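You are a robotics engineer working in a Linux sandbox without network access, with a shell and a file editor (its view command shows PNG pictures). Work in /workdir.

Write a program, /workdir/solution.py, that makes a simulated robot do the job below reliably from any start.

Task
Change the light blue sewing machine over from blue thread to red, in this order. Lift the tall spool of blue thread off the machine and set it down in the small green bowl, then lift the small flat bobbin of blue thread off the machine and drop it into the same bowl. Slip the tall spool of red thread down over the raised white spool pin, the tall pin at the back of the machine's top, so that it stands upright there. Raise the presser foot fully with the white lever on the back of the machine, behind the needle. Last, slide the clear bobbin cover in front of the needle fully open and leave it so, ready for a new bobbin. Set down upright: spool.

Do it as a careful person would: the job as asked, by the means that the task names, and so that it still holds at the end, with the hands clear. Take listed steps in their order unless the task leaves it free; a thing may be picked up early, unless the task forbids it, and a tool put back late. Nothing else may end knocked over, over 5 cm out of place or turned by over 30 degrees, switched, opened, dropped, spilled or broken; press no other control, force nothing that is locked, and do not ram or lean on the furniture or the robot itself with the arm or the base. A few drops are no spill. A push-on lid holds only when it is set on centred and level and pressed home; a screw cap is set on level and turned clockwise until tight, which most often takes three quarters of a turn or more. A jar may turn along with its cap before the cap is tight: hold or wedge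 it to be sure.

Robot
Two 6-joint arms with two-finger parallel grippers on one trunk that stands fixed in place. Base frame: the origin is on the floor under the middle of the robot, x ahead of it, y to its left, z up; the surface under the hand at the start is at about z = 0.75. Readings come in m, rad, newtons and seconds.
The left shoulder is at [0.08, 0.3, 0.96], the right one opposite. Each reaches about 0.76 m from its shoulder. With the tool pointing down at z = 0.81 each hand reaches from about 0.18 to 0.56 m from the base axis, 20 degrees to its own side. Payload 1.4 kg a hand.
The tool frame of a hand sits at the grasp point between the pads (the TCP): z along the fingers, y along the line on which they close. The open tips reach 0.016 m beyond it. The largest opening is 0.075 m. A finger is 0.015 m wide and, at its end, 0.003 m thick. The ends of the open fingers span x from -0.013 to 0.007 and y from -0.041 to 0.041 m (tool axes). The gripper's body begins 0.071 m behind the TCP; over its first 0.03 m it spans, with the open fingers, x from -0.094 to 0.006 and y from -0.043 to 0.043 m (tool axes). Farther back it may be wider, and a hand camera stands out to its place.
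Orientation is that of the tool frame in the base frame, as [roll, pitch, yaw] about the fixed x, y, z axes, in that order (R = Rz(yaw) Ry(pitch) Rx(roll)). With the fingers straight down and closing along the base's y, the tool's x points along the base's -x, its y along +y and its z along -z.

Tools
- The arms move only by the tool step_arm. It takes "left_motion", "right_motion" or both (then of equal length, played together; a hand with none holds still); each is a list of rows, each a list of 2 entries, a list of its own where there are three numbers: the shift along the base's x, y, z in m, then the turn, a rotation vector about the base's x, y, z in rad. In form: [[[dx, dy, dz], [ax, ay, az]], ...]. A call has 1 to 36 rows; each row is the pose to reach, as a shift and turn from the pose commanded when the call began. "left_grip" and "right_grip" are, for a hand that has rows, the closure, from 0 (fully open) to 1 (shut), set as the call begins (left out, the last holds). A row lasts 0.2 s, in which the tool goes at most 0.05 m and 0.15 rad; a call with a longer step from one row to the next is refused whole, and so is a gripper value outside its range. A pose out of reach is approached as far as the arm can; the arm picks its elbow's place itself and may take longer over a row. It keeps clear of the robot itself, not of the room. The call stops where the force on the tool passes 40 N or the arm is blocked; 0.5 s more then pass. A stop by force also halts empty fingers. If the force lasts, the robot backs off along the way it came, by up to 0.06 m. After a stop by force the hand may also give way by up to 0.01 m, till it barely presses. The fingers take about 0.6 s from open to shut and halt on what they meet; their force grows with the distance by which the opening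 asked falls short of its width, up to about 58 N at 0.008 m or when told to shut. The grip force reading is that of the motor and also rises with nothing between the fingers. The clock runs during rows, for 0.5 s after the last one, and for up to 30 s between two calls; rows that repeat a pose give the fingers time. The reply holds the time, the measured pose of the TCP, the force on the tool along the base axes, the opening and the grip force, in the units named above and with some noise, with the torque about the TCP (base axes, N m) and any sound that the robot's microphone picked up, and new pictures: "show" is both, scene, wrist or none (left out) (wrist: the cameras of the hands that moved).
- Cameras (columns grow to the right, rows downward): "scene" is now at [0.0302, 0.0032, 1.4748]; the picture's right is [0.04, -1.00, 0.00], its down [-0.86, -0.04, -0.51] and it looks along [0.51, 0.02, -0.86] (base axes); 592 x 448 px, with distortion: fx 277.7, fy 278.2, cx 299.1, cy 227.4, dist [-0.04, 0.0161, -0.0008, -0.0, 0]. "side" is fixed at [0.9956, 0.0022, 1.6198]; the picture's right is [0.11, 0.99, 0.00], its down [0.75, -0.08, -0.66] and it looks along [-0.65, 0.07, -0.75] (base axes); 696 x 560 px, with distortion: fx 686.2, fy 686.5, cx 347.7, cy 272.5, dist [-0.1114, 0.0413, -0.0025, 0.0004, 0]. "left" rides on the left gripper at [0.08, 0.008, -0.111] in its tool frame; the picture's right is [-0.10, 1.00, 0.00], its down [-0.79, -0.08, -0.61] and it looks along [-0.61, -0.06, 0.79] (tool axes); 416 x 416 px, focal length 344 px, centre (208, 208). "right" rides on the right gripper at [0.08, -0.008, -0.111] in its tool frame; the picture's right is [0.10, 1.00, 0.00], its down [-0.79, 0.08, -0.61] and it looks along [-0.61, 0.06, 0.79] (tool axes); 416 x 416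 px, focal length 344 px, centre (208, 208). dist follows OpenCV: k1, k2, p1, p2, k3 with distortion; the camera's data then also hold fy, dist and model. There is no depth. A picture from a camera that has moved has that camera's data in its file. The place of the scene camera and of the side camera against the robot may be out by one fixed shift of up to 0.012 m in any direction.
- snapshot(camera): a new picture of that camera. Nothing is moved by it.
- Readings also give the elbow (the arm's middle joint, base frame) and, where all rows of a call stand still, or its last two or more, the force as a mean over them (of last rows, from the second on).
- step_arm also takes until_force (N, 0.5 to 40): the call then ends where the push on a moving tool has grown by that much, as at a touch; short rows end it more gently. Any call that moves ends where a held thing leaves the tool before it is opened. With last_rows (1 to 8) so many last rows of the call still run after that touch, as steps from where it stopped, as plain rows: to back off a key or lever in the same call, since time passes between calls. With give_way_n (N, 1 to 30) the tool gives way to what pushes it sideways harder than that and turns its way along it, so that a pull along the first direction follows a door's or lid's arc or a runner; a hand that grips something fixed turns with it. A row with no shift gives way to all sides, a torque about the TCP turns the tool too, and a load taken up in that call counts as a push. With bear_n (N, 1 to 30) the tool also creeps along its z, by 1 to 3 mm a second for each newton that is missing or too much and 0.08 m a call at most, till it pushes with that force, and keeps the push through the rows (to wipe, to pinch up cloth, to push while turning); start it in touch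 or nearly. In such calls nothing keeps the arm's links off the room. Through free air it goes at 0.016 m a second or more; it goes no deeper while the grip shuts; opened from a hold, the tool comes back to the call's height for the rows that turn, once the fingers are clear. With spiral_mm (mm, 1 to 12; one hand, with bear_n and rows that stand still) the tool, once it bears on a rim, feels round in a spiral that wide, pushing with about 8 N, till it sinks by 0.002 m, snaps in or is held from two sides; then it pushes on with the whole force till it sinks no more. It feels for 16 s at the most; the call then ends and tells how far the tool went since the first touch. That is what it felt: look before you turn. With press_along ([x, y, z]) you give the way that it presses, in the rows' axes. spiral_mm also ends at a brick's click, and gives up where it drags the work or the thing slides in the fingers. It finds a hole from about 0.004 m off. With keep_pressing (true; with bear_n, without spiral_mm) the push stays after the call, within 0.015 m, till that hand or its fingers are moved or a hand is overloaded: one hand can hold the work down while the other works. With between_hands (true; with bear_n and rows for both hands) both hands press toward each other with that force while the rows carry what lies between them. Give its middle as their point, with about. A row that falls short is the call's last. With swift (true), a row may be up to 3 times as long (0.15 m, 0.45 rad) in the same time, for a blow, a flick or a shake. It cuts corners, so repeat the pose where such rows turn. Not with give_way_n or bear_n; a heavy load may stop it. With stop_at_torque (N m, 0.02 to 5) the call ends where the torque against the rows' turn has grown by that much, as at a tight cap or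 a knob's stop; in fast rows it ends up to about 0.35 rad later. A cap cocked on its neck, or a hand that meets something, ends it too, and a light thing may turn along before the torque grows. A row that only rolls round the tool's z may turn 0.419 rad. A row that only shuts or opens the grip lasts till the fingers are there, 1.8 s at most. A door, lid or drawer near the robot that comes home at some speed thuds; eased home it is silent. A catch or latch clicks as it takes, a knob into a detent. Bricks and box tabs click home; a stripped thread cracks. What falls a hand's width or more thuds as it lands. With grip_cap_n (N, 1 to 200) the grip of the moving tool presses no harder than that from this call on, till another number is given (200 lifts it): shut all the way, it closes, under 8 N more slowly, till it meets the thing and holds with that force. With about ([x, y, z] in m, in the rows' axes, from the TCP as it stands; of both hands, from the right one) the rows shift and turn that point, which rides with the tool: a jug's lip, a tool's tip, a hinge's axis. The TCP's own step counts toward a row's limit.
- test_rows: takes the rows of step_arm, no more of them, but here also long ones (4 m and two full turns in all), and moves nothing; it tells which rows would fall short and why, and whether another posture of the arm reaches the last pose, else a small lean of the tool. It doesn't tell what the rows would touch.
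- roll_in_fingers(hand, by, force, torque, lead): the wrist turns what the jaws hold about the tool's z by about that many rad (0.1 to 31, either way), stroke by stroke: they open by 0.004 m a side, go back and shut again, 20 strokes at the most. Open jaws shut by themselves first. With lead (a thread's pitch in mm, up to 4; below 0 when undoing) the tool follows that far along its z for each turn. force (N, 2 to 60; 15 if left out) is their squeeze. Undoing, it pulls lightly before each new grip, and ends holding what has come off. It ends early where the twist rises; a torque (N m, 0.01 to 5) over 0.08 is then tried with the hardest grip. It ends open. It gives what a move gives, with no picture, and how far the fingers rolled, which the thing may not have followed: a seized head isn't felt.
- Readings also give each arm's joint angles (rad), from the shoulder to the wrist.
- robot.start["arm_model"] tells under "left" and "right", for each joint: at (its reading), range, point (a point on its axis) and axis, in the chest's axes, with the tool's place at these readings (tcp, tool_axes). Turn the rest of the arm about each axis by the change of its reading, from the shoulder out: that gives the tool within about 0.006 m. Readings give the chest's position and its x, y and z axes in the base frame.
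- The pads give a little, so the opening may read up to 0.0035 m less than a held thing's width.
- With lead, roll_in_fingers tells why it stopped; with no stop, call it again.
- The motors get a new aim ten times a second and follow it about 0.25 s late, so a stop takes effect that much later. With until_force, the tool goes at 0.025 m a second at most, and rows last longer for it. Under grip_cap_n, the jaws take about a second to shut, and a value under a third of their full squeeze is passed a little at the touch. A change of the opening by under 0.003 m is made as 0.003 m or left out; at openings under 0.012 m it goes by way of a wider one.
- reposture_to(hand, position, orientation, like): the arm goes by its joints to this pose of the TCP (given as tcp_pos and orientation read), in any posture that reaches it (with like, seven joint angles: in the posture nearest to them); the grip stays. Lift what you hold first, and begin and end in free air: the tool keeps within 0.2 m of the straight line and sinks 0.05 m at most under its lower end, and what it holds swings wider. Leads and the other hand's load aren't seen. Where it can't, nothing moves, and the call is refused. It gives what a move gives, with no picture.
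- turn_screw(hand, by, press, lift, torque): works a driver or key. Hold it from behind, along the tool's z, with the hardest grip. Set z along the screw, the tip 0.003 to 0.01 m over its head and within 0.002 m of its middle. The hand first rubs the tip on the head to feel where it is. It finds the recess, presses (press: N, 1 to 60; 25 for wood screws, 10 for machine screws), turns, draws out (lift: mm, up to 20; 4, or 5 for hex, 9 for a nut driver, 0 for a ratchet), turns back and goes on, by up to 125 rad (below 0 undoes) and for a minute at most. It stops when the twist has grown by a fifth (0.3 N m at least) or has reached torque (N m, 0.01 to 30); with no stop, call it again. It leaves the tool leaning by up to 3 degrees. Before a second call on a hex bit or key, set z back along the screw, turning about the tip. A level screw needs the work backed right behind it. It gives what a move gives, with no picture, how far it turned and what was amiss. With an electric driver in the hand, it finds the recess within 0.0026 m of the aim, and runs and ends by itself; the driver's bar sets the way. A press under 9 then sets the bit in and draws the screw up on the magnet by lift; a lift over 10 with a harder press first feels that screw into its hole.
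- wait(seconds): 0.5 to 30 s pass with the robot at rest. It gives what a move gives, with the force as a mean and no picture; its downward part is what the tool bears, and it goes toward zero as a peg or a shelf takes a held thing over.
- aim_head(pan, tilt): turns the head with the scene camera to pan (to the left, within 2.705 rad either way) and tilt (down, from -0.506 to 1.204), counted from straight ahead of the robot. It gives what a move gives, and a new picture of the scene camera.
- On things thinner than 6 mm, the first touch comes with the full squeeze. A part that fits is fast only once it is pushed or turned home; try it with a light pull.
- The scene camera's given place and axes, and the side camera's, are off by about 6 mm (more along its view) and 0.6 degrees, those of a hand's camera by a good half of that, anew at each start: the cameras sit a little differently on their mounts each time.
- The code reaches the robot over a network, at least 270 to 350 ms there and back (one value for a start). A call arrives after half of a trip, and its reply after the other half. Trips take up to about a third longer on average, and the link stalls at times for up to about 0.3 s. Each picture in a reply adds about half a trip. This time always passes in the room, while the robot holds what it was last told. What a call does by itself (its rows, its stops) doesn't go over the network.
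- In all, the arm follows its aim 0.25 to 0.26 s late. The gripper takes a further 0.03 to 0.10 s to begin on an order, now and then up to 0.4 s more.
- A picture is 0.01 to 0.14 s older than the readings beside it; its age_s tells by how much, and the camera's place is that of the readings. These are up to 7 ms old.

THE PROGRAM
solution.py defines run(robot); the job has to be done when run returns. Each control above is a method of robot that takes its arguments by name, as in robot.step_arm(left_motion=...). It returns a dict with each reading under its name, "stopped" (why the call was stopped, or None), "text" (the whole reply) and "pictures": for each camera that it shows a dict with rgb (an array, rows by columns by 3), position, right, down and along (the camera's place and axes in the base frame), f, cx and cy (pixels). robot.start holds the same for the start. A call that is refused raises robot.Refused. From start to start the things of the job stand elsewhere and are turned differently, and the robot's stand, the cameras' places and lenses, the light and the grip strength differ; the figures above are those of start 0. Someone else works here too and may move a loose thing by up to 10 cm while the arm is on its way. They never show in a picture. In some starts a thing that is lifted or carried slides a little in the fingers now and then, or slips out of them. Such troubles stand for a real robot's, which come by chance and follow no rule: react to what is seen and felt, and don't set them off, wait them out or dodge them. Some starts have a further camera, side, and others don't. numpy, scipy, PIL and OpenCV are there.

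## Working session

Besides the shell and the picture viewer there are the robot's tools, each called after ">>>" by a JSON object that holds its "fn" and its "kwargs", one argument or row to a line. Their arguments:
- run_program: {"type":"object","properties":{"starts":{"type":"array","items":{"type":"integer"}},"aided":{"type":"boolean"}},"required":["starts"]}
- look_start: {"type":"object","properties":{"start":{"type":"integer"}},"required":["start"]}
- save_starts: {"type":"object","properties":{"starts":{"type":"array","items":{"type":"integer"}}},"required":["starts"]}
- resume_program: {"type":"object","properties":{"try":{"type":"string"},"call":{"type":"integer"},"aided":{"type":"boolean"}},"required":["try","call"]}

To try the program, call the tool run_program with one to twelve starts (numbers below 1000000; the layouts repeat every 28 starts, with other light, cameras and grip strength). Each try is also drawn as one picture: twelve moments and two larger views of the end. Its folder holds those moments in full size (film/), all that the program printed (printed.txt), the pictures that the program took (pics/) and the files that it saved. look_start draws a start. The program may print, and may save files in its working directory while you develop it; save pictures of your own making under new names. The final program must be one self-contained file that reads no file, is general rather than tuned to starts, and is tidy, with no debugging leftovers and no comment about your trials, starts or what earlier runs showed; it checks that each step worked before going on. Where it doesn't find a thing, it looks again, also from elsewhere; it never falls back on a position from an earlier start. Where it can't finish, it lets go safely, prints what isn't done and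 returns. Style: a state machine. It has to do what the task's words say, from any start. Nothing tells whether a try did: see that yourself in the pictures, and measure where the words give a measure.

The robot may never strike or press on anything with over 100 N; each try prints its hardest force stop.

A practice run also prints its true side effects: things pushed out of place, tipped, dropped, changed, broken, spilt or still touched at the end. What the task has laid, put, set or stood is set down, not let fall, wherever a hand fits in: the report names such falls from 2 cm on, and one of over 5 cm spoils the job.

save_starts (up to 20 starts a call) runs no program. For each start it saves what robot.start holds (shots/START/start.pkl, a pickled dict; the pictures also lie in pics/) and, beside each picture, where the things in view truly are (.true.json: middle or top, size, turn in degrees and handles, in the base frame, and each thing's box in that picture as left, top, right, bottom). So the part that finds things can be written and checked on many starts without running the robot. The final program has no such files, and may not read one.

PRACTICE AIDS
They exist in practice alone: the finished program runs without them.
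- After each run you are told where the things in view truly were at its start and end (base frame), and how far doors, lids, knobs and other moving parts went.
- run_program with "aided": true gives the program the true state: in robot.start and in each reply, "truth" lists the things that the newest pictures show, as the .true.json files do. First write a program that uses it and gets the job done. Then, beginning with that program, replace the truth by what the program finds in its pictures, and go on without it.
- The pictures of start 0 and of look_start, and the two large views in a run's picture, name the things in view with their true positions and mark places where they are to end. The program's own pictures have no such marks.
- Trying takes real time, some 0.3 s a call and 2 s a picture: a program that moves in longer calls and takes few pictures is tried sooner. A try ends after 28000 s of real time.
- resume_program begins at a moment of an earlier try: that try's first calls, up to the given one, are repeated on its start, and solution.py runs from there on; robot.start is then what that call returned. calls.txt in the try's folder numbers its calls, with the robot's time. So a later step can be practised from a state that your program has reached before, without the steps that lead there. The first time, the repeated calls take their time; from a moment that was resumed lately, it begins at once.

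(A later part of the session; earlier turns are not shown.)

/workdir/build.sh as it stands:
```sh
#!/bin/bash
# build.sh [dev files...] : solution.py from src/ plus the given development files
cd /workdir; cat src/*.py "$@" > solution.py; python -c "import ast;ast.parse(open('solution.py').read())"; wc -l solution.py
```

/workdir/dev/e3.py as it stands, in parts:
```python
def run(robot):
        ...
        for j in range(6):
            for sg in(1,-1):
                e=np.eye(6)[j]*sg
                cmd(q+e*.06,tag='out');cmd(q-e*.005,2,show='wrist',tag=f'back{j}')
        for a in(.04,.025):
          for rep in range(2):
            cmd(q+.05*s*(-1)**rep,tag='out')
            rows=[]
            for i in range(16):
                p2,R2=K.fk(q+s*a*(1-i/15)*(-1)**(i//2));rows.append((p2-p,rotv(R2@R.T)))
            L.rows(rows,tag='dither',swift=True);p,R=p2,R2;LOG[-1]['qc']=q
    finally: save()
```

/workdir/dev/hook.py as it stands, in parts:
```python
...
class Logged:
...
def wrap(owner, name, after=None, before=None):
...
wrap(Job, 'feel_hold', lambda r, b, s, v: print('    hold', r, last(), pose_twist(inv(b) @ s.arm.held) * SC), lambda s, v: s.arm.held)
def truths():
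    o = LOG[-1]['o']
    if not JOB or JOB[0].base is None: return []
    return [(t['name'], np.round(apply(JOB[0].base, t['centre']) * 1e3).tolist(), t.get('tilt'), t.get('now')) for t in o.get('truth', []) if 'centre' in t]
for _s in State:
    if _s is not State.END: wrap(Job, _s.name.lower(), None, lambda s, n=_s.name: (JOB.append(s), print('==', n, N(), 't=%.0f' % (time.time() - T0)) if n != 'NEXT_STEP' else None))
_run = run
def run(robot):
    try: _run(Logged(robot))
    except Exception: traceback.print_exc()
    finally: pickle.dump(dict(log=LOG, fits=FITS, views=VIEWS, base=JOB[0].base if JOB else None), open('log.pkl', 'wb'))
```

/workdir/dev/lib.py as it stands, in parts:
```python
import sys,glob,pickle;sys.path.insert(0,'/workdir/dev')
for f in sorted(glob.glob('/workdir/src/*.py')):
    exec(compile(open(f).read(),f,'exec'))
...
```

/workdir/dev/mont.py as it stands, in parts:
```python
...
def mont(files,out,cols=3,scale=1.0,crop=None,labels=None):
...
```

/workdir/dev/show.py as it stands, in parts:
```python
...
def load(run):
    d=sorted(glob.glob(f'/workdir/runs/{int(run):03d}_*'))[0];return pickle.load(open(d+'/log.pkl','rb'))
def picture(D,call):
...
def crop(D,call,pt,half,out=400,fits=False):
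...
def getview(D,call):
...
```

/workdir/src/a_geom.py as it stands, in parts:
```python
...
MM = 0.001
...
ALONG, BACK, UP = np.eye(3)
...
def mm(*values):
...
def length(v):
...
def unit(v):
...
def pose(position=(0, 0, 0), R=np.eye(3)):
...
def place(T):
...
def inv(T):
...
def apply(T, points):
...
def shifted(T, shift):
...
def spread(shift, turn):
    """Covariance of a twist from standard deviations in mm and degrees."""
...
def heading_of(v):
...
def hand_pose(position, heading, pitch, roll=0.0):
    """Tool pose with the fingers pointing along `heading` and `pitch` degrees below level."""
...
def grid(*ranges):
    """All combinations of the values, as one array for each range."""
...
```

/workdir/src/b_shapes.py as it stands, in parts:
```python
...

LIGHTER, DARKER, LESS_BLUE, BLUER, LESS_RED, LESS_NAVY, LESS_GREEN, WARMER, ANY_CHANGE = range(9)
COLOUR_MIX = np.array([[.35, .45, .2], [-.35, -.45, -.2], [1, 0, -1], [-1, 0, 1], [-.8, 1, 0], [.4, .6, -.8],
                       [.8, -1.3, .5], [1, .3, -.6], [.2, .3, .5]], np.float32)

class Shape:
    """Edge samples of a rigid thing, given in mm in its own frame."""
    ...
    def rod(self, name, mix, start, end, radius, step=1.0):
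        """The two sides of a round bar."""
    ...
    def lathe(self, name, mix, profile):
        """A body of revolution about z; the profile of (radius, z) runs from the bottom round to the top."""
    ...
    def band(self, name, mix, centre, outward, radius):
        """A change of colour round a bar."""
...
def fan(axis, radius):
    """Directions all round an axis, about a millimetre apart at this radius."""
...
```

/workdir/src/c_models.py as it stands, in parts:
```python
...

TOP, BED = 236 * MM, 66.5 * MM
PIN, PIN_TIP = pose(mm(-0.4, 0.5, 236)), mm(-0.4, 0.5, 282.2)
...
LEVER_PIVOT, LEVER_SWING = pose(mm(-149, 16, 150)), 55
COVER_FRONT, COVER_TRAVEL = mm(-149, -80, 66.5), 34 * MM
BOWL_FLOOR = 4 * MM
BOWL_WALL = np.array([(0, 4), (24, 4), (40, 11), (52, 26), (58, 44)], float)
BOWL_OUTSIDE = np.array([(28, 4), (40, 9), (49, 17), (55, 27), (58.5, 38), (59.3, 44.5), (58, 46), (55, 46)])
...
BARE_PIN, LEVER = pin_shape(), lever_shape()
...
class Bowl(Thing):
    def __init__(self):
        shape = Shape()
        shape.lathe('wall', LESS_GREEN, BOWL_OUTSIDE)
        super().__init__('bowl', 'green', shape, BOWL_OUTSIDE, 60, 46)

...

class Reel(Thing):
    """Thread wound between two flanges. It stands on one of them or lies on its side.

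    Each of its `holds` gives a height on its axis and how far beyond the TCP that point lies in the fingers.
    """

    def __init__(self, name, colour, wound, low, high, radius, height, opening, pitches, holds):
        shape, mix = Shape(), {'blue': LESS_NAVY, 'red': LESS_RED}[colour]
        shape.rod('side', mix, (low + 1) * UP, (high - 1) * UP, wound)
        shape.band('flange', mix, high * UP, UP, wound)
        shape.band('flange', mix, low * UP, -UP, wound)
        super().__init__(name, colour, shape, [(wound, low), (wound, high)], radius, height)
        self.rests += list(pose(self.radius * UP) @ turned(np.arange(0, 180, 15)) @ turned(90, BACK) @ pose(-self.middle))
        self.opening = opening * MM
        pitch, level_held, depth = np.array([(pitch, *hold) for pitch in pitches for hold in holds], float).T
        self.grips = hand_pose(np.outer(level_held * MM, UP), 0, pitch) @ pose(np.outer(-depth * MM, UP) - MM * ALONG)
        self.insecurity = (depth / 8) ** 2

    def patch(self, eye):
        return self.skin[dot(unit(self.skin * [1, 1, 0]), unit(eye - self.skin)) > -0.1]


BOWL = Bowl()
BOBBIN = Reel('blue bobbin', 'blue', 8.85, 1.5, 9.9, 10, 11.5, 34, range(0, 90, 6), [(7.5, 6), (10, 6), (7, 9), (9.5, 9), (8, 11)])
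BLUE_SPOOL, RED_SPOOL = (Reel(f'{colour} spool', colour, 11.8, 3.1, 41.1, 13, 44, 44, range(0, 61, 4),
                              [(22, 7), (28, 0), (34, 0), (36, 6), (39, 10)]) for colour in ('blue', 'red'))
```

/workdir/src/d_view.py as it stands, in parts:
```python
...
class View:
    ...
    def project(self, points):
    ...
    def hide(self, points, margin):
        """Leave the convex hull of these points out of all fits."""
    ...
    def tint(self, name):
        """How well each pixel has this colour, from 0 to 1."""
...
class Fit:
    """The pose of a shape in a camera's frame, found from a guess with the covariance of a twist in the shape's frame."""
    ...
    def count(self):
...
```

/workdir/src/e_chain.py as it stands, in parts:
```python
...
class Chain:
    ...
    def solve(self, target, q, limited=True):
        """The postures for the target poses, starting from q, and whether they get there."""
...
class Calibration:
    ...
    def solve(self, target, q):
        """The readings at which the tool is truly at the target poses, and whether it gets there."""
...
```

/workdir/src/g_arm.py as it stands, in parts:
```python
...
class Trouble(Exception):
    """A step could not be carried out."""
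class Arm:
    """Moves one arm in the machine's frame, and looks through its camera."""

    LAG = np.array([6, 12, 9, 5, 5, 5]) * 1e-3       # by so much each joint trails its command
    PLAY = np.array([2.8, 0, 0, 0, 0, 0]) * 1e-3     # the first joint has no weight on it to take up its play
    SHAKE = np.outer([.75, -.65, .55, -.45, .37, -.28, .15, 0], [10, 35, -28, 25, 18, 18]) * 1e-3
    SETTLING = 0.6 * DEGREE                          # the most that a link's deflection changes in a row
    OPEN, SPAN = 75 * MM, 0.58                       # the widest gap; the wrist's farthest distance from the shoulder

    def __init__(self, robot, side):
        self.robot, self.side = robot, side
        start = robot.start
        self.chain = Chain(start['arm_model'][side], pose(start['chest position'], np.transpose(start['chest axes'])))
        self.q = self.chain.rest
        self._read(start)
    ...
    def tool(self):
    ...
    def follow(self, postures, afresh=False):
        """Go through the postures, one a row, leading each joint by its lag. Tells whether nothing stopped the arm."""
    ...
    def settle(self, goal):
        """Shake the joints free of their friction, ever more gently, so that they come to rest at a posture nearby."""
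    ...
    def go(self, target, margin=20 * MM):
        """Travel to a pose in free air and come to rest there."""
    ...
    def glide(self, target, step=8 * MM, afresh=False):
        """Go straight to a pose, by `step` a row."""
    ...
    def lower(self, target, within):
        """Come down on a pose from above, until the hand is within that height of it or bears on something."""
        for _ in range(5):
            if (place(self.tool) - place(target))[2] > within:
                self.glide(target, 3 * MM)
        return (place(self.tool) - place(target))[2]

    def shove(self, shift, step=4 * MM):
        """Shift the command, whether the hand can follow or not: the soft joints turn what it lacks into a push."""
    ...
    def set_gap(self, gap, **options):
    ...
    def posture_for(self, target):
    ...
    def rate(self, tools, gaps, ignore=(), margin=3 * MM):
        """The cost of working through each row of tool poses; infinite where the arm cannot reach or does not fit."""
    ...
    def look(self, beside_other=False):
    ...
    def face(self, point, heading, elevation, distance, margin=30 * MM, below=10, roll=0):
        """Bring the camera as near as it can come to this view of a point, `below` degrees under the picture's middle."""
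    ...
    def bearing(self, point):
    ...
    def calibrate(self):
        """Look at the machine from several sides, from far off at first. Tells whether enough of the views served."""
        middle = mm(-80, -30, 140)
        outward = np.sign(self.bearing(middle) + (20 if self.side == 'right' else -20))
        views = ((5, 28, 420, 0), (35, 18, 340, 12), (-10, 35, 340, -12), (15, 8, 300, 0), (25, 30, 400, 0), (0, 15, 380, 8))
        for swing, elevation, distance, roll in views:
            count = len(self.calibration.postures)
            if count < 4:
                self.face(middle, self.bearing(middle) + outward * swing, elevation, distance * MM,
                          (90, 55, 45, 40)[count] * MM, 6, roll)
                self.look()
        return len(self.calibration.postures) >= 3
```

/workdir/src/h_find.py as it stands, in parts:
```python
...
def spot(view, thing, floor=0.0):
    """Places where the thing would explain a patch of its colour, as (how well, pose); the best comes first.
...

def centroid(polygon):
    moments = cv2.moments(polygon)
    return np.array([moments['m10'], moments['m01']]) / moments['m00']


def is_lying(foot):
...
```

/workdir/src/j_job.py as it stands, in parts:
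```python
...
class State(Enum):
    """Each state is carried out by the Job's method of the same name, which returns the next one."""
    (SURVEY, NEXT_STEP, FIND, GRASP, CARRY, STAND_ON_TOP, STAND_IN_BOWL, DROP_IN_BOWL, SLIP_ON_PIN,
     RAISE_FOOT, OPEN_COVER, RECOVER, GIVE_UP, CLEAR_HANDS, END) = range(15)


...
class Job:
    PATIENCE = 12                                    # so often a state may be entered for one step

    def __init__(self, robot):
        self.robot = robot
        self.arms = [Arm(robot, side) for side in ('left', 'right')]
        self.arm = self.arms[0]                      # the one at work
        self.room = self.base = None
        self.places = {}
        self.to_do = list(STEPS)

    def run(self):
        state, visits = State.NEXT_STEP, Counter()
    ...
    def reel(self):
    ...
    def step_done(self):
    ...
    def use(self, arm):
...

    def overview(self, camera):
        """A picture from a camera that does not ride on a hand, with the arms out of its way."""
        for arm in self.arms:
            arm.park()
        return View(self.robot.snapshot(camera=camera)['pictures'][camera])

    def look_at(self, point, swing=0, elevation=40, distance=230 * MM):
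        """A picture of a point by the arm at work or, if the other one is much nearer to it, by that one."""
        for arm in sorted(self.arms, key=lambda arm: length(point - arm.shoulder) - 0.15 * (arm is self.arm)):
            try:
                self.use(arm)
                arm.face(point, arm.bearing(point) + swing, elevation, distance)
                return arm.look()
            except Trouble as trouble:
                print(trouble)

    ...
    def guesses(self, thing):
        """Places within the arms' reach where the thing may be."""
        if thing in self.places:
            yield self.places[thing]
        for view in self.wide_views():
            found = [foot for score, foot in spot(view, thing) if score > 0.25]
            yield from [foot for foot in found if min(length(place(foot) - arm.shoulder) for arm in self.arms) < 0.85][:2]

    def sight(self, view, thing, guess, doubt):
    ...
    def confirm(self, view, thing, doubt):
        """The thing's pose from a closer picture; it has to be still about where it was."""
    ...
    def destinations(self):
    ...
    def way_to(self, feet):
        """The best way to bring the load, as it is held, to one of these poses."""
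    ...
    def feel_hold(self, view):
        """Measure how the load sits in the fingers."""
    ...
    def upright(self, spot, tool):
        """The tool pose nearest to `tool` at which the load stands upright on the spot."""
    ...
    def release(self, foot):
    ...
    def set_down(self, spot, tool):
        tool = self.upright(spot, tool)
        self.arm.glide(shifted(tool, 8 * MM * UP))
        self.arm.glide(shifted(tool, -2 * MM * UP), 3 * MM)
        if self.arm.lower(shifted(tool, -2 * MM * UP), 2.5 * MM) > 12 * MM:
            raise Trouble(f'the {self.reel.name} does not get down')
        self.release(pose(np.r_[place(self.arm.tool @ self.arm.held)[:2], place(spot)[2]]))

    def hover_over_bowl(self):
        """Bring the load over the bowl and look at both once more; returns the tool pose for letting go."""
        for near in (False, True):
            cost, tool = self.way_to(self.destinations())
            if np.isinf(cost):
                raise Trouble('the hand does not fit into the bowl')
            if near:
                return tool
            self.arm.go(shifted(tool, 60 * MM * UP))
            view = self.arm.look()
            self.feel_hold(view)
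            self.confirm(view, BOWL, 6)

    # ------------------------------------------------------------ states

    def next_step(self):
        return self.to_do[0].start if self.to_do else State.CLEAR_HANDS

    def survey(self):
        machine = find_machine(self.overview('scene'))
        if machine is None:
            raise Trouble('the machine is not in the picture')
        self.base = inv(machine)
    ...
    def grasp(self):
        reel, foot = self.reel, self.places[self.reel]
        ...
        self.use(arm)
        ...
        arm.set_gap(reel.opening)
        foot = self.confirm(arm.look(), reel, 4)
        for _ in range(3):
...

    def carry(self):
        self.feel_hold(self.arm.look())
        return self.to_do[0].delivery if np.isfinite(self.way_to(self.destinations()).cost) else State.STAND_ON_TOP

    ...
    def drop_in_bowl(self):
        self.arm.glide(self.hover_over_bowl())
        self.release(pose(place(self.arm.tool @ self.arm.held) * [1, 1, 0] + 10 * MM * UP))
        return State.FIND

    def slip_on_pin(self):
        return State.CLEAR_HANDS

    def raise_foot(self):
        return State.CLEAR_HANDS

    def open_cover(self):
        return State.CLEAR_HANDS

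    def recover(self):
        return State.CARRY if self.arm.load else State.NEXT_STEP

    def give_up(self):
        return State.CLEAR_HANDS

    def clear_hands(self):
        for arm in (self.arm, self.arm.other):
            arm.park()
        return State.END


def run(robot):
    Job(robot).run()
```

View /tmp/m.png

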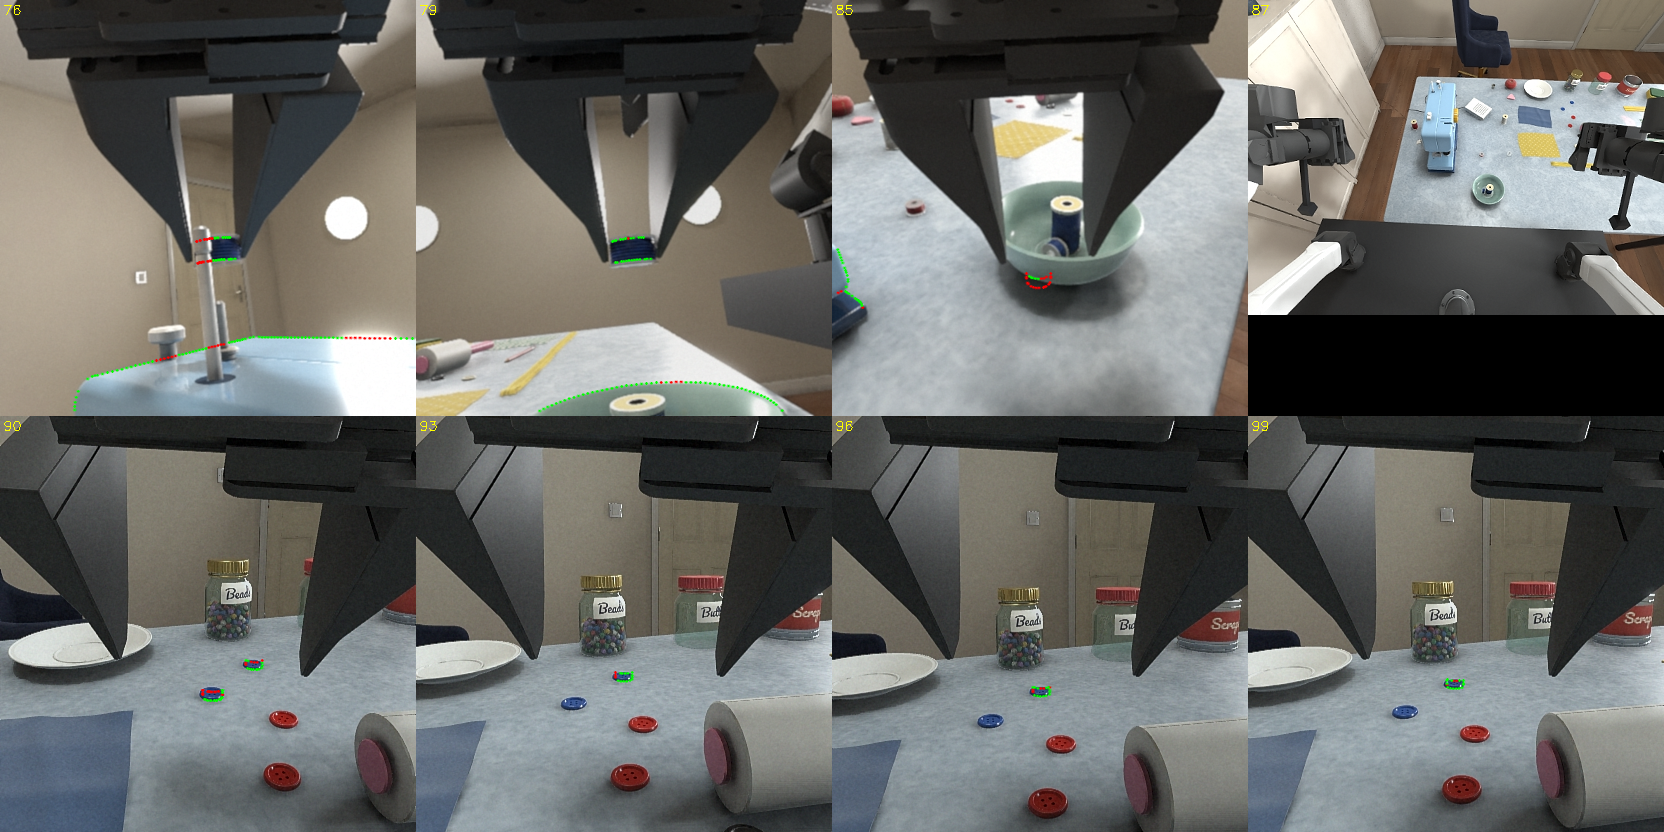

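```bash
cd /workdir; python - <<'EOF'
def sub(p,a,b,n=1):
    s=open(p).read(); assert s.count(a)>=1,(p,a); open(p,'w').write(s.replace(a,b))
sub('src/c_models.py',"BOWL_FLOOR = 4 * MM","BOWL_FLOOR = 7 * MM")
sub('src/g_arm.py','''        for _ in range(5):
            if (place(self.tool) - place(target))[2] > within:
                self.glide(target, 3 * MM)
        return (place(self.tool) - place(target))[2]
''','''        height = np.inf
        for _ in range(4):
            last, height = height, (place(self.tool) - place(target))[2]
            if height < within or last - height < 0.5 * MM:
                break
            self.glide(target, 3 * MM)
        return (place(self.tool) - place(target))[2]

    def dip_way(self, point):
        """How a point on the hand moves, for each metre that it sinks, when the shoulder alone lowers the arm."""
        moved = apply(self.calibration.tool(self.q + 1e-3 * self.SHOULDER), point) - apply(self.tool, point)
        return moved / -moved[2], 1e-3 / -moved[2]

    def dip(self, point, depth):
        """Lower a point on the hand by the shoulder alone; the other joints stay where their friction holds them."""
        height = apply(self.tool, point)[2] - depth
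        for _ in range(3):
            depth = apply(self.tool, point)[2] - height
            if depth > 1.5 * MM:
                steps = np.linspace(0, depth, int(depth / (2.5 * MM)) + 2)[1:]
                self.follow(self.q + np.outer(steps * self.dip_way(point)[1], self.SHOULDER))
''')
sub('src/g_arm.py','''    SETTLING =''','''    SHOULDER = np.eye(6)[1]
    SETTLING =''')
sub('src/h_find.py','''def centroid(polygon):''','''def blue_in_bowl(view, bowl, spool):
    """The area of blue thread that shows inside the bowl beside the spool."""
    outline = lambda points: cv2.convexHull(np.int32(np.rint(view.project(apply(inv(view.camera), points)))))
    inside = np.zeros_like(view.clear)
    cv2.fillConvexPoly(inside, outline(apply(bowl, 52 * MM * fan(UP, 5) + BOWL.height * UP)), 1)
    cv2.fillConvexPoly(inside, outline(apply(spool, np.r_[tuple(14.5 * MM * fan(UP, 5) + z * UP for z in mm(0, 44))])), 0)
    pixel = length(place(bowl) - place(view.camera)) / view.focal[0]
    return np.sum(inside * view.clear * (view.tint('blue') > 0.3)) * pixel ** 2


def centroid(polygon):''')
p='src/j_job.py'
sub(p,'''                arm.face(point, arm.bearing(point) + swing, elevation, distance)
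''','''                arm.face(point, arm.bearing(point) + swing, elevation, distance)
                if arm.gap < 0.9 * arm.OPEN:
                    arm.set_gap(arm.OPEN)
''')
sub(p,"if min(length(place(foot) - arm.shoulder) for arm in self.arms) < 0.85][:2]","if min(length(place(foot) - arm.shoulder) for arm in self.arms) < 0.8][:2]")
sub(p,'''        self.arm.glide(shifted(tool, -2 * MM * UP), 3 * MM)
        if self.arm.lower(shifted(tool, -2 * MM * UP), 2.5 * MM) > 12 * MM:''','''        if self.arm.lower(shifted(tool, -1.5 * MM * UP), 2.5 * MM) > 12 * MM:''')
sub(p,'''        self.release(pose(place(self.arm.tool @ self.arm.held) * [1, 1, 0] + 10 * MM * UP))
        return State.FIND
''','''        self.release(self.places[BOWL])
        return State.CHECK_BOWL

    def check_bowl(self):
        for swing, elevation in ((0, 58), (45, 45), (-45, 45), (0, 35)):
            view = self.look_at(apply(self.places[BOWL], BOWL.middle), swing, elevation)
            spool = self.sight(view, BLUE_SPOOL, self.places[BLUE_SPOOL], 5) if view else None
            if spool is not None and not is_lying(spool) and blue_in_bowl(view, self.places[BOWL], spool) > 15 * MM ** 2:
                return self.step_done()
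        return State.FIND
''')
sub(p,"DROP_IN_BOWL, SLIP_ON_PIN,\n","DROP_IN_BOWL, CHECK_BOWL, SLIP_ON_PIN,\n")
sub(p,"range(15)","range(16)")
s=open(p).read()
a=s.index("    def slip_on_pin"); b=s.index("    def recover")
s=s[:a]+'''    def slip_on_pin(self):
        arm, helper = self.arm, self.arm.other
        seated = self.way_to(self.destinations()).tool
        aim = PIN_TIP + self.HOVER * UP
        arm.go(self.upright(pose(aim), seated), 15 * MM)
        heading = arm.bearing(PIN_TIP) / 2 + heading_of(seated[:3, 2]) / 2
        helper.face(PIN_TIP, heading + (85 if helper.side == 'right' else -85), 8, 210 * MM, 20 * MM)
        for attempt in range(14):
            offset, way = self.offset_from_pin(), arm.dip_way(place(arm.held))[0]
            miss = offset + offset[2] * way
            if length(miss) < (0.45 + 0.04 * attempt) * MM and self.lean() < 2.5:
                break
            aim = aim - (offset + self.HOVER * way) * (1 if length(miss) > 2 * MM else 0.7)
            arm.settle(arm.posture_for(self.upright(pose(aim), seated)))
        else:
            raise Trouble('the spool does not come to rest over the pin')
        arm.dip(place(arm.held), offset[2] + 6 * MM)
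        offset = self.offset_from_pin()
        if length(offset[:2]) > 2 * MM:
            arm.glide(shifted(arm.tool, 25 * MM * UP), 4 * MM)
            raise Trouble('the spool missed the pin')
        seat = place(arm.tool @ arm.held) - offset + place(PIN) - PIN_TIP
        arm.lower(self.upright(pose(seat + 1.5 * MM * UP), seated), 4 * MM)
        self.release(PIN)
        return State.FIND

    def raise_foot(self):
        heading, pitch, roll = grid(range(-140, -39, 10), range(-12, 25, 6), (-90, 90))
        under = hand_pose(mm(-149, 48, 109), heading, pitch, roll) @ pose(mm(0, 0, -5))
        stations = np.stack([under @ pose(mm(0, 0, -35)), under, shifted(under, 50 * MM * UP)], 1)
        outside, under, raised = self.bring_fingertips(stations, (pitch / 15) ** 2 + ((heading + 90) / 40) ** 2, 'lever')
        arm = self.arm
        arm.glide(under)
        arm.look()
        arm.glide(raised, 4 * MM)
        for _ in range(4):
            print('     lever', place(arm.tool) * 1e3, truths() if arm.look() else '')
            arm.shove(8 * MM * UP)
        arm.glide(under, afresh=True)
        arm.look()
        arm.glide(outside)
        self.look_at(place(LEVER_PIVOT) + 30 * MM * BACK, 0, 0, 200 * MM)
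        self.look_at(place(LEVER_PIVOT) + 30 * MM * BACK, 30, 10, 200 * MM)
        return self.step_done()

    def open_cover(self):
        heading, pitch = grid(range(-20, 131, 10), range(12, 50, 4))
        touch = hand_pose(COVER_FRONT + 16 * MM * BACK, heading, pitch) @ pose(-mm(6.3, 0, 15.2))
        stations = np.stack([shifted(touch, mm(0, -25, 20)), touch, shifted(touch, -44 * MM * BACK)], 1)
        above, touch, _ = self.bring_fingertips(stations, ((pitch - 30) / 20) ** 2 + ((heading - 90) / 70) ** 2, 'bed')
        arm = self.arm
        arm.glide(shifted(touch, 8 * MM * UP))
        arm.look()
        arm.glide(shifted(touch, -4 * MM * UP), 3 * MM)
        arm.shove(-15 * MM * UP)
        for _ in range(4):
            print('     cover', apply(arm.tool, mm(6.3, 0, 15.2)) * 1e3, truths() if arm.look() else '')
            arm.shove(-13 * MM * BACK)
        print('     cover', apply(arm.tool, mm(6.3, 0, 15.2)) * 1e3, truths() if arm.look() else '')
        arm.shove(22 * MM * UP)
        arm.glide(shifted(arm.tool, mm(0, -20, 20)), afresh=True)
        self.look_at(COVER_FRONT, 0, 40, 200 * MM)
        self.look_at(COVER_FRONT, 40, 25, 200 * MM)
        return self.step_done()

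'''+s[b:]
s=s.replace('''    # ------------------------------------------------------------ states
''','''    def lean(self):
        return np.degrees(np.arccos(min((self.arm.tool @ self.arm.held)[2, 2], 1)))

    def offset_from_pin(self):
        """Where the load's foot is from the pin's tip. Each hand camera tells it well across its line of sight."""
        arm = self.arm
        own, other = arm.look(), arm.other.look(beside_other=True)
        if not self.feel_hold(own):
            raise Trouble('the spool does not show in the fingers')
        foot = arm.tool @ arm.held
        fit = Fit(other, self.reel.shape, inv(other.camera) @ foot, spread(2.5, [1.5, 1.5, 0.1]))
        weights, total = np.zeros((3, 3)), np.zeros(3)
        for view, foot in [(own, foot)] + [(other, other.camera @ fit.pose)] * (fit.share > 0.5):
            pin = Fit(view, BARE_PIN, inv(view.camera) @ PIN, spread(1.0, [0.3, 0.3, 0.01]))
            tip = apply(view.camera @ pin.pose if pin.share > 0.5 else PIN, PIN_TIP - place(PIN))
            sight = unit(tip - place(view.camera))
            weight = np.eye(3) - 0.98 * np.outer(sight, sight)
            weights, total = weights + weight, total + weight @ (place(foot) - tip)
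        return np.linalg.solve(weights, total)

    def bring_fingertips(self, stations, awkward, touched):
        """Shut the hand that best works through one row of the stations, take it to the first, and return the row."""
        cost = np.array([arm.rate(stations, [0], [touched], 6 * MM) for arm in self.arms]) + awkward
        if np.isinf(cost.min()):
            raise Trouble('no hand gets there')
        side, row = np.unravel_index(cost.argmin(), cost.shape)
        self.use(self.arms[side])
        self.arm.set_gap(0)
        self.arm.go(stations[row, 0], 15 * MM)
        self.arm.look()
        return stations[row]

    # ------------------------------------------------------------ states
''')
s=s.replace('''for one step

''','''for one step
    HOVER = 14 * MM                                  # the spool's height over the pin while it is being aimed

''')
open(p,'w').write(s)
p='dev/hook.py'
sub(p,"def truths():","""def _off(r, b, s):
    print('    => offset', r * 1e3, 'miss', (r + r[2] * s.arm.dip_way(place(s.arm.held))[0])[:2] * 1e3, 'kin', (place(s.arm.tool @ s.arm.held) - PIN_TIP) * 1e3, 'lean %.1f' % s.lean(),
          'fits', ['%d %.2f' % (f['count'], f['share']) for f in FITS[-3:]], [np.round((place(f['camera'] @ f['pose']) - place(PIN)) * 1e3, 1).tolist() for f in FITS[-2:]], truths('spool pin'))
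wrap(Job, 'offset_from_pin', _off)
wrap(globals(), 'blue_in_bowl', lambda r, *a: print('    blue in bowl %.0f' % (r * 1e6)))
def truths(*names):""")
sub(p,"if 'centre' in t]","if 'centre' in t and t['name'] in (names or ('presser foot lever', 'bobbin cover'))]")
sub(p,"(t['name'], np.round(apply(JOB[0].base, t['centre']) * 1e3).tolist(), t.get('tilt'), t.get('now'))","(t['name'], t.get('now'))")
EOF
./build.sh dev/hook.py
```

```text
1827 solution.py
```

>>> {"fn": "run_program", "kwargs": {
  "starts": [0],
  "aided": true
}}

```text
start 0: the program ran to its end; ended at 506 s after 150 calls; force stops 0; side effects: none; picture: runs/019_start0/film.png
truly, at the start (base frame, m): thread spool middle [0.6, 0.117, 1.008], turned 0.0 degrees; small bowl middle [0.316, -0.1, 0.773], turned 160.0 degrees; wound bobbin middle [0.62, 0.094, 0.996], turned 0.0 degrees; thread spool middle [0.625, 0.23, 0.772], turned -126.0 degrees; spool pin seat top [0.6, 0.117, 0.986], turned 0.0 degrees; presser foot lever middle [0.451, 0.159, 0.885], turned to -0.0 degrees (shut 0.0, open 55.0); bobbin cover middle [0.453, 0.059, 0.816], slid to 0.0 (shut 0.0, open 0.034); empty bobbin middle [0.495, -0.2, 0.756], turned 0.0 degrees; presser foot middle [0.45, 0.112, 0.843], slid to -0.0 (shut 0.0, open 0.008); dotted cotton patch middle [0.552, -0.336, 0.751], its own corners [[0.489, -0.424, 0.751], [0.617, -0.418, 0.751], [0.612, -0.251, 0.751], [0.485, -0.258, 0.752]], 100% lying open; sewing machine middle [0.523, 0.087, 0.875], turned 0.0 degrees; tension dial middle [0.467, 0.046, 0.954], turned to 80.0 degrees (shut 0.0, open 160.0); wound bobbin middle [0.485, -0.08, 0.756], turned 0.0 degrees; button middle [0.55, -0.51, 0.752], turned 160.0 degrees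; spool pin middle [0.6, 0.117, 1.01], slid to 0.032 (shut 0.0, open 0.032); stitch dial middle [0.524, 0.03, 0.947], turned to 40.0 degrees (shut 0.0, open 280.0)
truly, at the end (base frame, m): thread spool middle [0.316, -0.102, 0.779], turned -70.0 degrees; small bowl middle [0.316, -0.1, 0.773], turned 160.0 degrees; wound bobbin middle [0.62, 0.094, 0.996], turned 0.0 degrees; thread spool middle [0.625, 0.23, 0.772], turned -126.0 degrees; spool pin seat top [0.6, 0.117, 0.986], turned 0.0 degrees; presser foot lever middle [0.451, 0.159, 0.885], turned to -0.0 degrees (shut 0.0, open 55.0); bobbin cover middle [0.453, 0.059, 0.816], slid to 0.0 (shut 0.0, open 0.034); presser foot middle [0.45, 0.112, 0.843], slid to -0.0 (shut 0.0, open 0.008); tension dial middle [0.467, 0.046, 0.954], turned to 80.0 degrees (shut 0.0, open 160.0); spool pin middle [0.6, 0.117, 1.01], slid to 0.032 (shut 0.0, open 0.032); sewing machine middle [0.523, 0.087, 0.875], turned 0.0 degrees; stitch dial middle [0.524, 0.03, 0.947], turned to 40.0 degrees (shut 0.0, open 280.0); empty bobbin middle [0.495, -0.2, 0.756], turned 0.0 degrees; winder spindle middle [0.62, 0.094, 0.995], turned to -0.0 degrees (shut 0.0, open 360.0); dotted cotton patch middle [0.552, -0.336, 0.751], its own corners [[0.489, -0.424, 0.751], [0.617, -0.418, 0.751], [0.612, -0.251, 0.751], [0.485, -0.258, 0.752]], 100% lying open; wound bobbin middle [0.485, -0.08, 0.756], turned 0.0 degrees
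truly, parts that move: presser foot lever turns from 0 (shut) to 55 (open) degrees: -0 at the start, -0 to -0 on the way, -0 at the end; bobbin cover slides from 0 (shut) to 34 (open) mm: 0 at the start, 0 to 0 on the way, 0 at the end; presser foot slides from 0 (shut) to 8 (open) mm: -0 at the start, -0 to -0 on the way, -0 at the end; tension dial turns from 0 (shut) to 160 (open) degrees: 80 at the start, 80 to 80 on the way, 80 at the end; spool pin slides from 0 (shut) to 32 (open) mm: 32 at the start, 32 to 32 on the way, 32 at the end; stitch dial turns from 0 (shut) to 280 (open) degrees: 40 at the start, 40 to 40 on the way, 40 at the end; winder spindle turns from 0 (shut) to 360 (open) degrees: -0 at the start, -0 to -0 on the way, -0 at the end; reverse lever slides from 0 (shut) to 12 (open) mm: -0 at the start, -0 to -0 on the way, -0 at the end
IND #125 t=417
  #128 r look 0 0.00 BAD moved [0. 0. 0. 0. 0. 0.] at [  33.3 -619.8   99.4] h-22 p47
    recognise blue bobbin 13 0.72 [ 240.9 -690.     0.5] guess [ 239.2 -690.     0.2] 
== GRASP #128 t=436
GRASP: no hand can take the blue bobbin where it is
== RECOVER #128 t=452
== FIND #128 t=452
  #131 r look 0 0.00 BAD moved [0. 0. 0. 0. 0. 0.] at [  35.6 -618.8   99.2] h-21 p47
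    recognise blue bobbin 13 0.72 [ 241.6 -688.7    0.6] guess [ 240.9 -690.     0.5] 
== GRASP #131 t=468
GRASP: no hand can take the blue bobbin where it is
== RECOVER #131 t=487
== FIND #131 t=487
  #134 r look 0 0.00 BAD moved [0. 0. 0. 0. 0. 0.] at [  35.9 -619.2  105. ] h-21 p47
    recognise blue bobbin 13 0.72 [ 241.1 -689.9    0.5] guess [ 241.6 -688.7    0.6] 
== GRASP #134 t=503
GRASP: no hand can take the blue bobbin where it is
== RECOVER #134 t=516
== FIND #134 t=516
  #137 r look 0 0.00 BAD moved [0. 0. 0. 0. 0. 0.] at [  32.7 -619.6   99.2] h-21 p47
    recognise blue bobbin 14 0.78 [ 243.1 -687.1    0.8] guess [ 241.1 -689.9    0.5] 
== GRASP #137 t=529
GRASP: no hand can take the blue bobbin where it is
== RECOVER #137 t=542
== FIND #137 t=542
  #140 r look 0 0.00 BAD moved [0. 0. 0. 0. 0. 0.] at [  36.3 -616.4  101.6] h-22 p47
    recognise blue bobbin 14 0.93 [ 242.6 -686.4    0.8] guess [ 243.1 -687.1    0.8] 
== GRASP #140 t=556
GRASP: no hand can take the blue bobbin where it is
== RECOVER #140 t=565
== FIND #140 t=565
  #143 r look 0 0.00 BAD moved [0. 0. 0. 0. 0. 0.] at [  38.  -617.8  104.7] h-22 p46
    recognise blue bobbin 13 0.72 [ 241.5 -690.2    0.9] guess [ 242.6 -686.4    0.8] 
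== GRASP #143 t=576
GRASP: no hand can take the blue bobbin where it is
== RECOVER #143 t=584
== FIND #143 t=584
  #146 r look 0 0.00 BAD moved [0. 0. 0. 0. 0. 0.] at [  34.8 -621.1   99.5] h-22 p47
    recognise blue bobbin 16 0.80 [ 240.7 -691.1    0.9] guess [ 241.5 -690.2    0.9] 
== GRASP #146 t=595
GRASP: no hand can take the blue bobbin where it is
== RECOVER #146 t=604
== FIND #146 t=604
  #149 r look 0 0.00 BAD moved [0. 0. 0. 0. 0. 0.] at [  38.3 -620.8  107.2] h-22 p46
    recognise blue bobbin 13 0.72 [ 238.6 -687.9    0.6] guess [ 240.7 -691.1    0.9] 
== GRASP #149 t=614
GRASP: no hand can take the blue bobbin where it is
== RECOVER #149 t=623
== GIVE_UP #149 t=623
== CLEAR_HANDS #149 t=623
Not done: drop the blue bobbin into the bowl.
Not done: slip the red spool over the spool pin.
Not done: raise the presser foot.
Not done: slide the bobbin cover open.
```

```bash
cd /workdir; sed -n 36,56p runs/019_start0/printed.txt | cut -c1-150; cd dev; cat > /tmp/t.py <<'EOF'
from show import *
D=load(19);cs=[v['call'] for v in D['views'] if 50<v['call']<66];print(cs)
mont([crop(D,c,mm(19,-23,246),30,400,f) for c in cs[1:2] for f in (False,True)]+[crop(load(18),63,mm(19,-23,246),30,400,f) for f in (False,True)],'/tmp/m.png',4,1)
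EOF
python < /tmp/t.py
```

```text
  #51 gap 44.5
  #52 glide miss [ 0.6 -1.   2.5 -0.5  0.   0.1] q3 2.23
== FIND #52 t=161
  #55 gap 75.1
  #56 l look 0 0.00 BAD moved [0. 0. 0. 0. 0. 0.] at [-332.4 -146.   125.9] h-55 p68
    recognise blue spool 50 0.89 [-285.6 -218.6    9.1] guess [-286.1 -218.     8.6] 
Done: stand the blue spool in the bowl.
== FIND #56 t=170
  #59 l look 44 0.48 BAD moved [0. 0. 0. 0. 0. 0.] at [-84.    8.3 317.2] h-16 p54
    recognise blue bobbin 13 0.54 None guess [ 19.2 -23.1 240. ] 
  #64 r look 0 0.00 BAD moved [0. 0. 0. 0. 0. 0.] at [  39.2 -576.9   99.4] h-19 p54
    recognise blue bobbin 10 0.50 None guess [ 183.5 -618.1    0. ] 
    recognise blue bobbin 13 0.57 [ 175.5 -625.8    0.1] guess [ 175.9 -624.8    0. ] 
== GRASP #64 t=192
GRASP: no hand can take the blue bobbin where it is
== RECOVER #64 t=205
== FIND #64 t=205
  #67 r look 0 0.00 BAD moved [0. 0. 0. 0. 0. 0.] at [  31.5 -585.2  103.6] h-19 p54
    recognise blue bobbin 12 0.63 [ 174.6 -625.     0.1] guess [ 175.5 -625.8    0.1] 
== GRASP #67 t=218
GRASP: no hand can take the blue bobbin where it is
[56, 59, 64]
```

View /tmp/m.png

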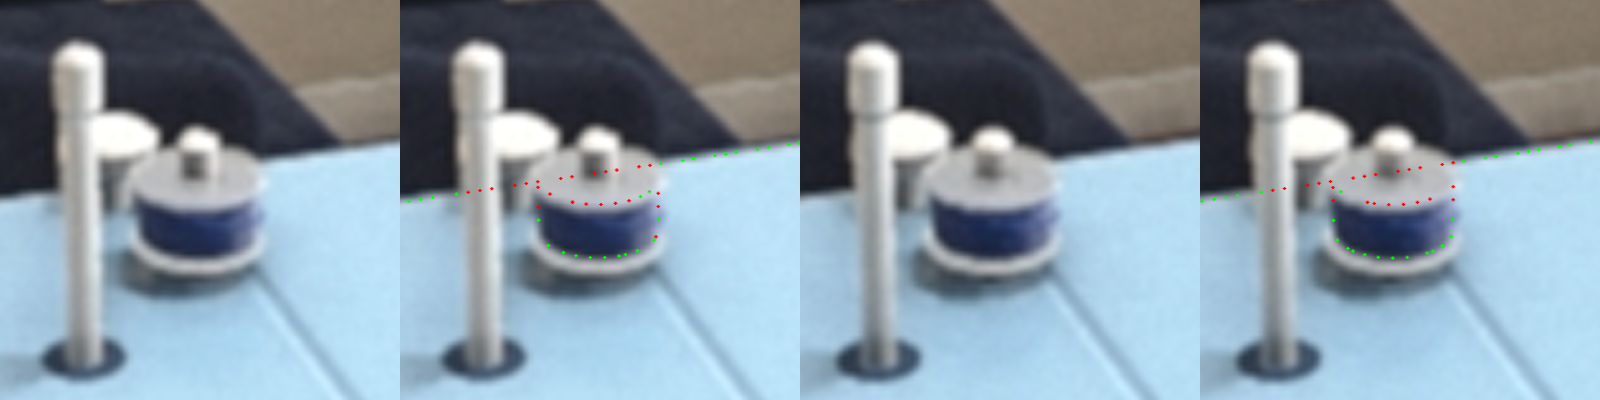

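```bash
cd /workdir; python - <<'EOF'
def sub(p,a,b,n=1):
    s=open(p).read(); assert s.count(a)>=1,(p,a); open(p,'w').write(s.replace(a,b))
p='src/c_models.py'
sub(p,'''class Reel(Thing):
    """Thread wound''','''class Winding(Shape):
    """The outline of the thread on a reel. The flange that is nearer to the eye covers a part of it."""

    def __init__(self, mix, wound, low, high, radius):
        super().__init__()
        self.ends, self.reach = mm(low, high), radius * MM
        self.rod('side', mix, (low + 0.7) * UP, (high - 0.7) * UP, wound)
        for height, outward in ((low, -UP), (high, UP)):
            self.band('end', mix, height * UP, outward, wound)
            self.band('flange', mix, height * UP, outward, radius)

    def edges(self, eye):
        index, points, out, mix = super().edges(eye)
        height = np.clip(eye[2], *self.ends)
        passing = points + (eye - points) * ((height - points[:, 2]) / (eye[2] - points[:, 2]))[:, None]
        shows = np.where(self.name[index] == 'flange', np.isclose(points[:, 2], height), length(passing[:, :2]) > self.reach)
        return index[shows], points[shows], out[shows], mix[shows]


class Reel(Thing):
    """Thread wound''')
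sub(p,'''        shape, mix = Shape(), {'blue': LESS_NAVY, 'red': LESS_RED}[colour]
        shape.rod('side', mix, (low + 1) * UP, (high - 1) * UP, wound)
        shape.band('flange', mix, high * UP, UP, wound)
        shape.band('flange', mix, low * UP, -UP, wound)
''','''        shape = Winding({'blue': LESS_NAVY, 'red': LESS_RED}[colour], wound, low, high, radius)
''')
sub('src/j_job.py','''            found = [foot for score, foot in spot(view, thing) if score > 0.25]
            yield from [foot for foot in found if min(length(place(foot) - arm.shoulder) for arm in self.arms) < 0.8][:2]
''','''            yield from [foot for score, foot in spot(view, thing) if score > 0.25 and length(place(foot) - MIDDLE) < 0.5][:2]
''')
sub('src/j_job.py',"Places within the arms' reach where","Places near the machine where")
sub('src/c_models.py',"TOP, BED = 236 * MM, 66.5 * MM","TOP, MIDDLE = 236 * MM, mm(-80, -30, 140)")
sub('src/g_arm.py','''        middle = mm(-80, -30, 140)
''','')
s=open('src/g_arm.py').read().replace("self.bearing(middle)","self.bearing(MIDDLE)").replace("self.face(middle","self.face(MIDDLE");open('src/g_arm.py','w').write(s)
sub('dev/hook.py',"_run = run","""STRICT = 2
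def _strict(s):
    global STRICT
    STRICT -= 1
    if STRICT < 0: raise SystemError('dev stop')
wrap(Job, 'recover', None, _strict)
_run = run""")
sub('dev/hook.py',"except Exception: traceback.print_exc()","except SystemError: print('DEV STOP')\n    except Exception: traceback.print_exc()")
sub('dev/hook.py',"    try: _run(Logged(robot))","    import sys; out, sys.stdout = sys.stdout, open('out.txt', 'w')\n    try: _run(Logged(robot))")
sub('dev/hook.py',"open('log.pkl', 'wb'))","open('log.pkl', 'wb')); sys.stdout.close(); sys.stdout = out; print(''.join(l for l in open('out.txt') if l[0] not in ' =' and l[:4] != 'Done')[-700:])")
sub('dev/hook.py',"traceback.print_exc()","traceback.print_exc(file=sys.stdout)")
EOF
cd dev; cat > /tmp/t.py <<'EOF'
from show import *
np.set_printoptions(linewidth=200, suppress=True, precision=1)
for r in (18,19):
  D=load(r)
  for f in D['fits']:
    if 'side' in f['names'] and f['call']<86 and f['call'] in [v['call'] for v in D['views']]:
        v=getview(D,f['call']);th=BLUE_SPOOL if f['call']<(62 if r==18 else 58) else BOBBIN
        g=Fit(v,th.shape,f['guess'],f['cov']);print(r,f['call'],th.name,f['count'],round(f['share'],2),'->',g.count,round(g.share,2),place(v.camera@g.pose)*1e3)
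D=load(18)
mont([crop(D,c,mm(-285,-216,25),80,560,f) for c,f in ((33,False),(33,True),(60,False))],'/tmp/m.png',3,1)
EOF
python < /tmp/t.py
```

```text
18 36 blue spool 42 0.64 -> 45 0.71 [ -0.6   4.  235.4]
18 40 blue spool 61 0.69 -> 59 0.66 [ -0.3   1.3 235.4]
18 42 blue spool 79 0.75 -> 79 0.75 [ -0.8   0.2 235.5]
18 45 blue spool 57 0.77 -> 58 0.77 [ -0.1  -0.5 295.4]
18 48 blue spool 53 0.7 -> 53 0.7 [-287.5 -213.6   62.4]
18 60 blue spool 46 0.92 -> 45 0.85 [-284.9 -221.9    6.3]
18 63 blue bobbin 14 0.58 -> 26 0.93 [ 19.7 -22.1 239.5]
18 67 blue bobbin 22 0.63 -> 20 0.56 [ 19.7 -23.4 239.7]
18 69 blue bobbin 27 0.66 -> 26 0.6 [ 19.3 -23.5 240. ]
18 71 blue bobbin 26 0.65 -> 27 0.59 [ 18.9 -23.2 239.8]
18 73 blue bobbin 27 0.69 -> 28 0.67 [ 19.1 -23.8 240.1]
18 76 blue bobbin 14 0.54 -> 14 0.56 [ 18.1 -24.6 270.8]
18 76 blue bobbin 13 0.52 -> 14 0.56 [ 17.2 -23.7 270.6]
18 79 blue bobbin 24 0.96 -> 25 0.96 [-287.8 -180.3  109.5]
18 85 blue bobbin 5 0.2 -> 3 0.13 [-291.7 -169.7    9.7]
19 36 blue spool 43 0.64 -> 46 0.66 [  0.3   3.2 235.4]
19 40 blue spool 60 0.66 -> 61 0.67 [  0.8  -0.9 235.4]
19 42 blue spool 74 0.69 -> 74 0.69 [ -0.9   0.1 235.6]
19 45 blue spool 66 0.85 -> 67 0.85 [ -0.2   0.3 295.5]
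19 48 blue spool 53 0.69 -> 54 0.7 [-287.  -213.1   66.7]
19 56 blue spool 50 0.89 -> 41 0.79 [-285.3 -219.1    8.2]
19 59 blue bobbin 13 0.54 -> 22 0.85 [ 19.3 -23.1 239.6]
19 64 blue bobbin 10 0.5 -> 12 0.55 [ 176.3 -626.    -0.3]
19 64 blue bobbin 13 0.57 -> 12 0.55 [ 175.6 -625.8    0.1]
19 67 blue bobbin 12 0.63 -> 11 0.52 [ 174.7 -625.2    0.1]
19 70 blue bobbin 10 0.48 -> 12 0.55 [ 174.7 -625.2    0.2]
19 70 blue bobbin 10 0.48 -> 12 0.5 [ 175.3 -624.2    0.2]
19 70 blue bobbin 11 0.65 -> 10 0.62 [ 226.6 -686.9    0.3]
19 75 blue bobbin 12 0.5 -> 10 0.48 [ 175.5 -625.8   -0.3]
19 75 blue bobbin 12 0.52 -> 10 0.48 [ 174.7 -626.6    0. ]
19 75 blue bobbin 10 0.62 -> 8 0.47 [ 227.  -685.7    0.4]
19 78 blue bobbin 10 0.37 -> 8 0.36 [-279.1 -216.2    0.3]
19 83 blue bobbin 12 0.43 -> 12 0.48 [-285.1 -214.6    0.5]
```

View /tmp/m.png

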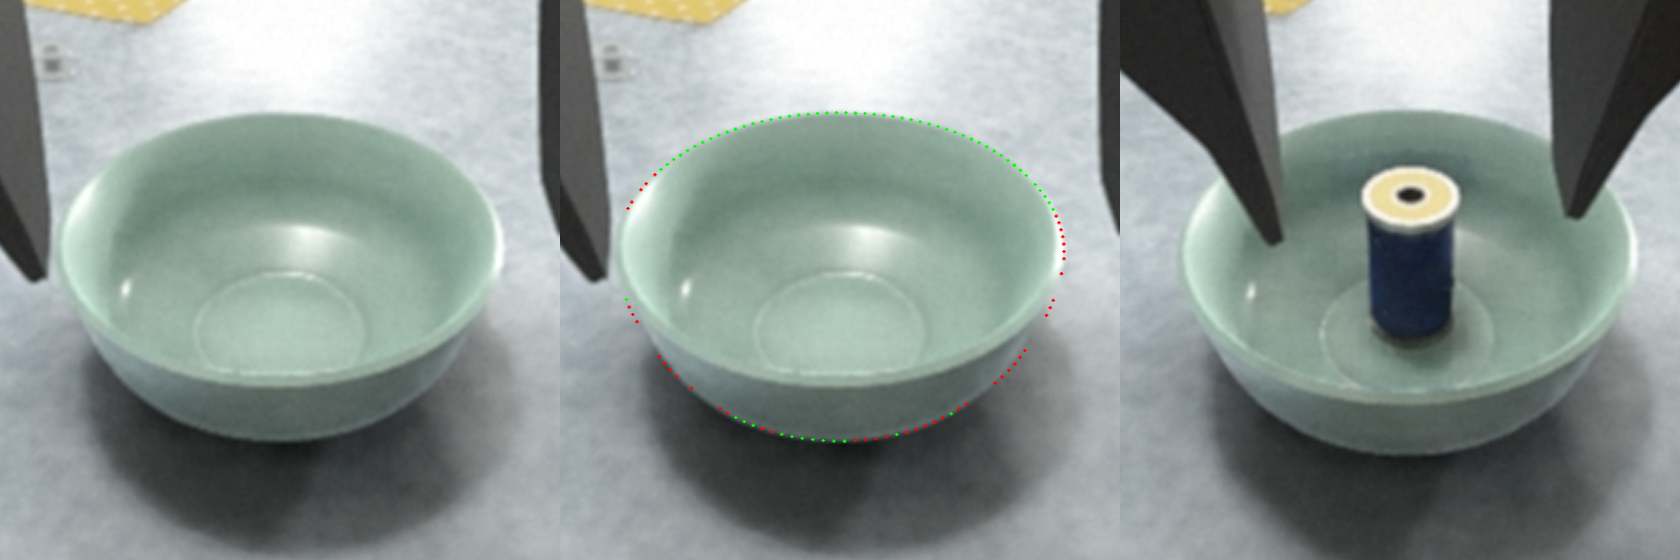

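```bash
cd /workdir; cat > dev/ed.py <<'EOF'
def sub(p,a,b):
    p='/workdir/'+p if '/' in p else [f for f in __import__('glob').glob('/workdir/src/'+p+'_*.py')][0]
    s=open(p).read(); assert s.count(a)>=1,(p,a); open(p,'w').write(s.replace(a,b))
def cut(p,a,b,new):
    p='/workdir/'+p if '/' in p else [f for f in __import__('glob').glob('/workdir/src/'+p+'_*.py')][0]
    s=open(p).read(); i=s.index(a); j=s.index(b,i+1) if b else len(s); open(p,'w').write(s[:i]+new+s[j:])
EOF
cd dev; python - <<'EOF'
from ed import *
sub('c',"shape.lathe('wall', LESS_GREEN, BOWL_OUTSIDE)","shape.lathe('wall', ANY_CHANGE, BOWL_OUTSIDE)")
sub('b',"LESS_NAVY, LESS_GREEN, WARMER, ANY_CHANGE = range(9)","LESS_NAVY, WARMER, ANY_CHANGE = range(8)")
sub('b',"[.8, -1.3, .5], [1, .3, -.6]","[1, .3, -.6]")
sub('j','''    def overview(self, camera):''','''    def look(self):
        view = self.arm.look()
        if self.reel is BOBBIN:
            view.hide(apply(PIN, grid((-2.4, 2.4), (-2.4, 2.4), (0, 46)).T * MM), 1)
        return view

    def overview(self, camera):''')
sub('j',"                return arm.look()\n","                return self.look()\n")
sub('j',"self.confirm(arm.look(),","self.confirm(self.look(),")
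sub('j',"self.feel_hold(self.arm.look())","self.feel_hold(self.look())")
sub('j',"view = self.arm.look()\n            self.feel","view = self.look()\n            self.feel")
EOF
cd ..; ./build.sh dev/hook.py
```

```text
1855 solution.py
```

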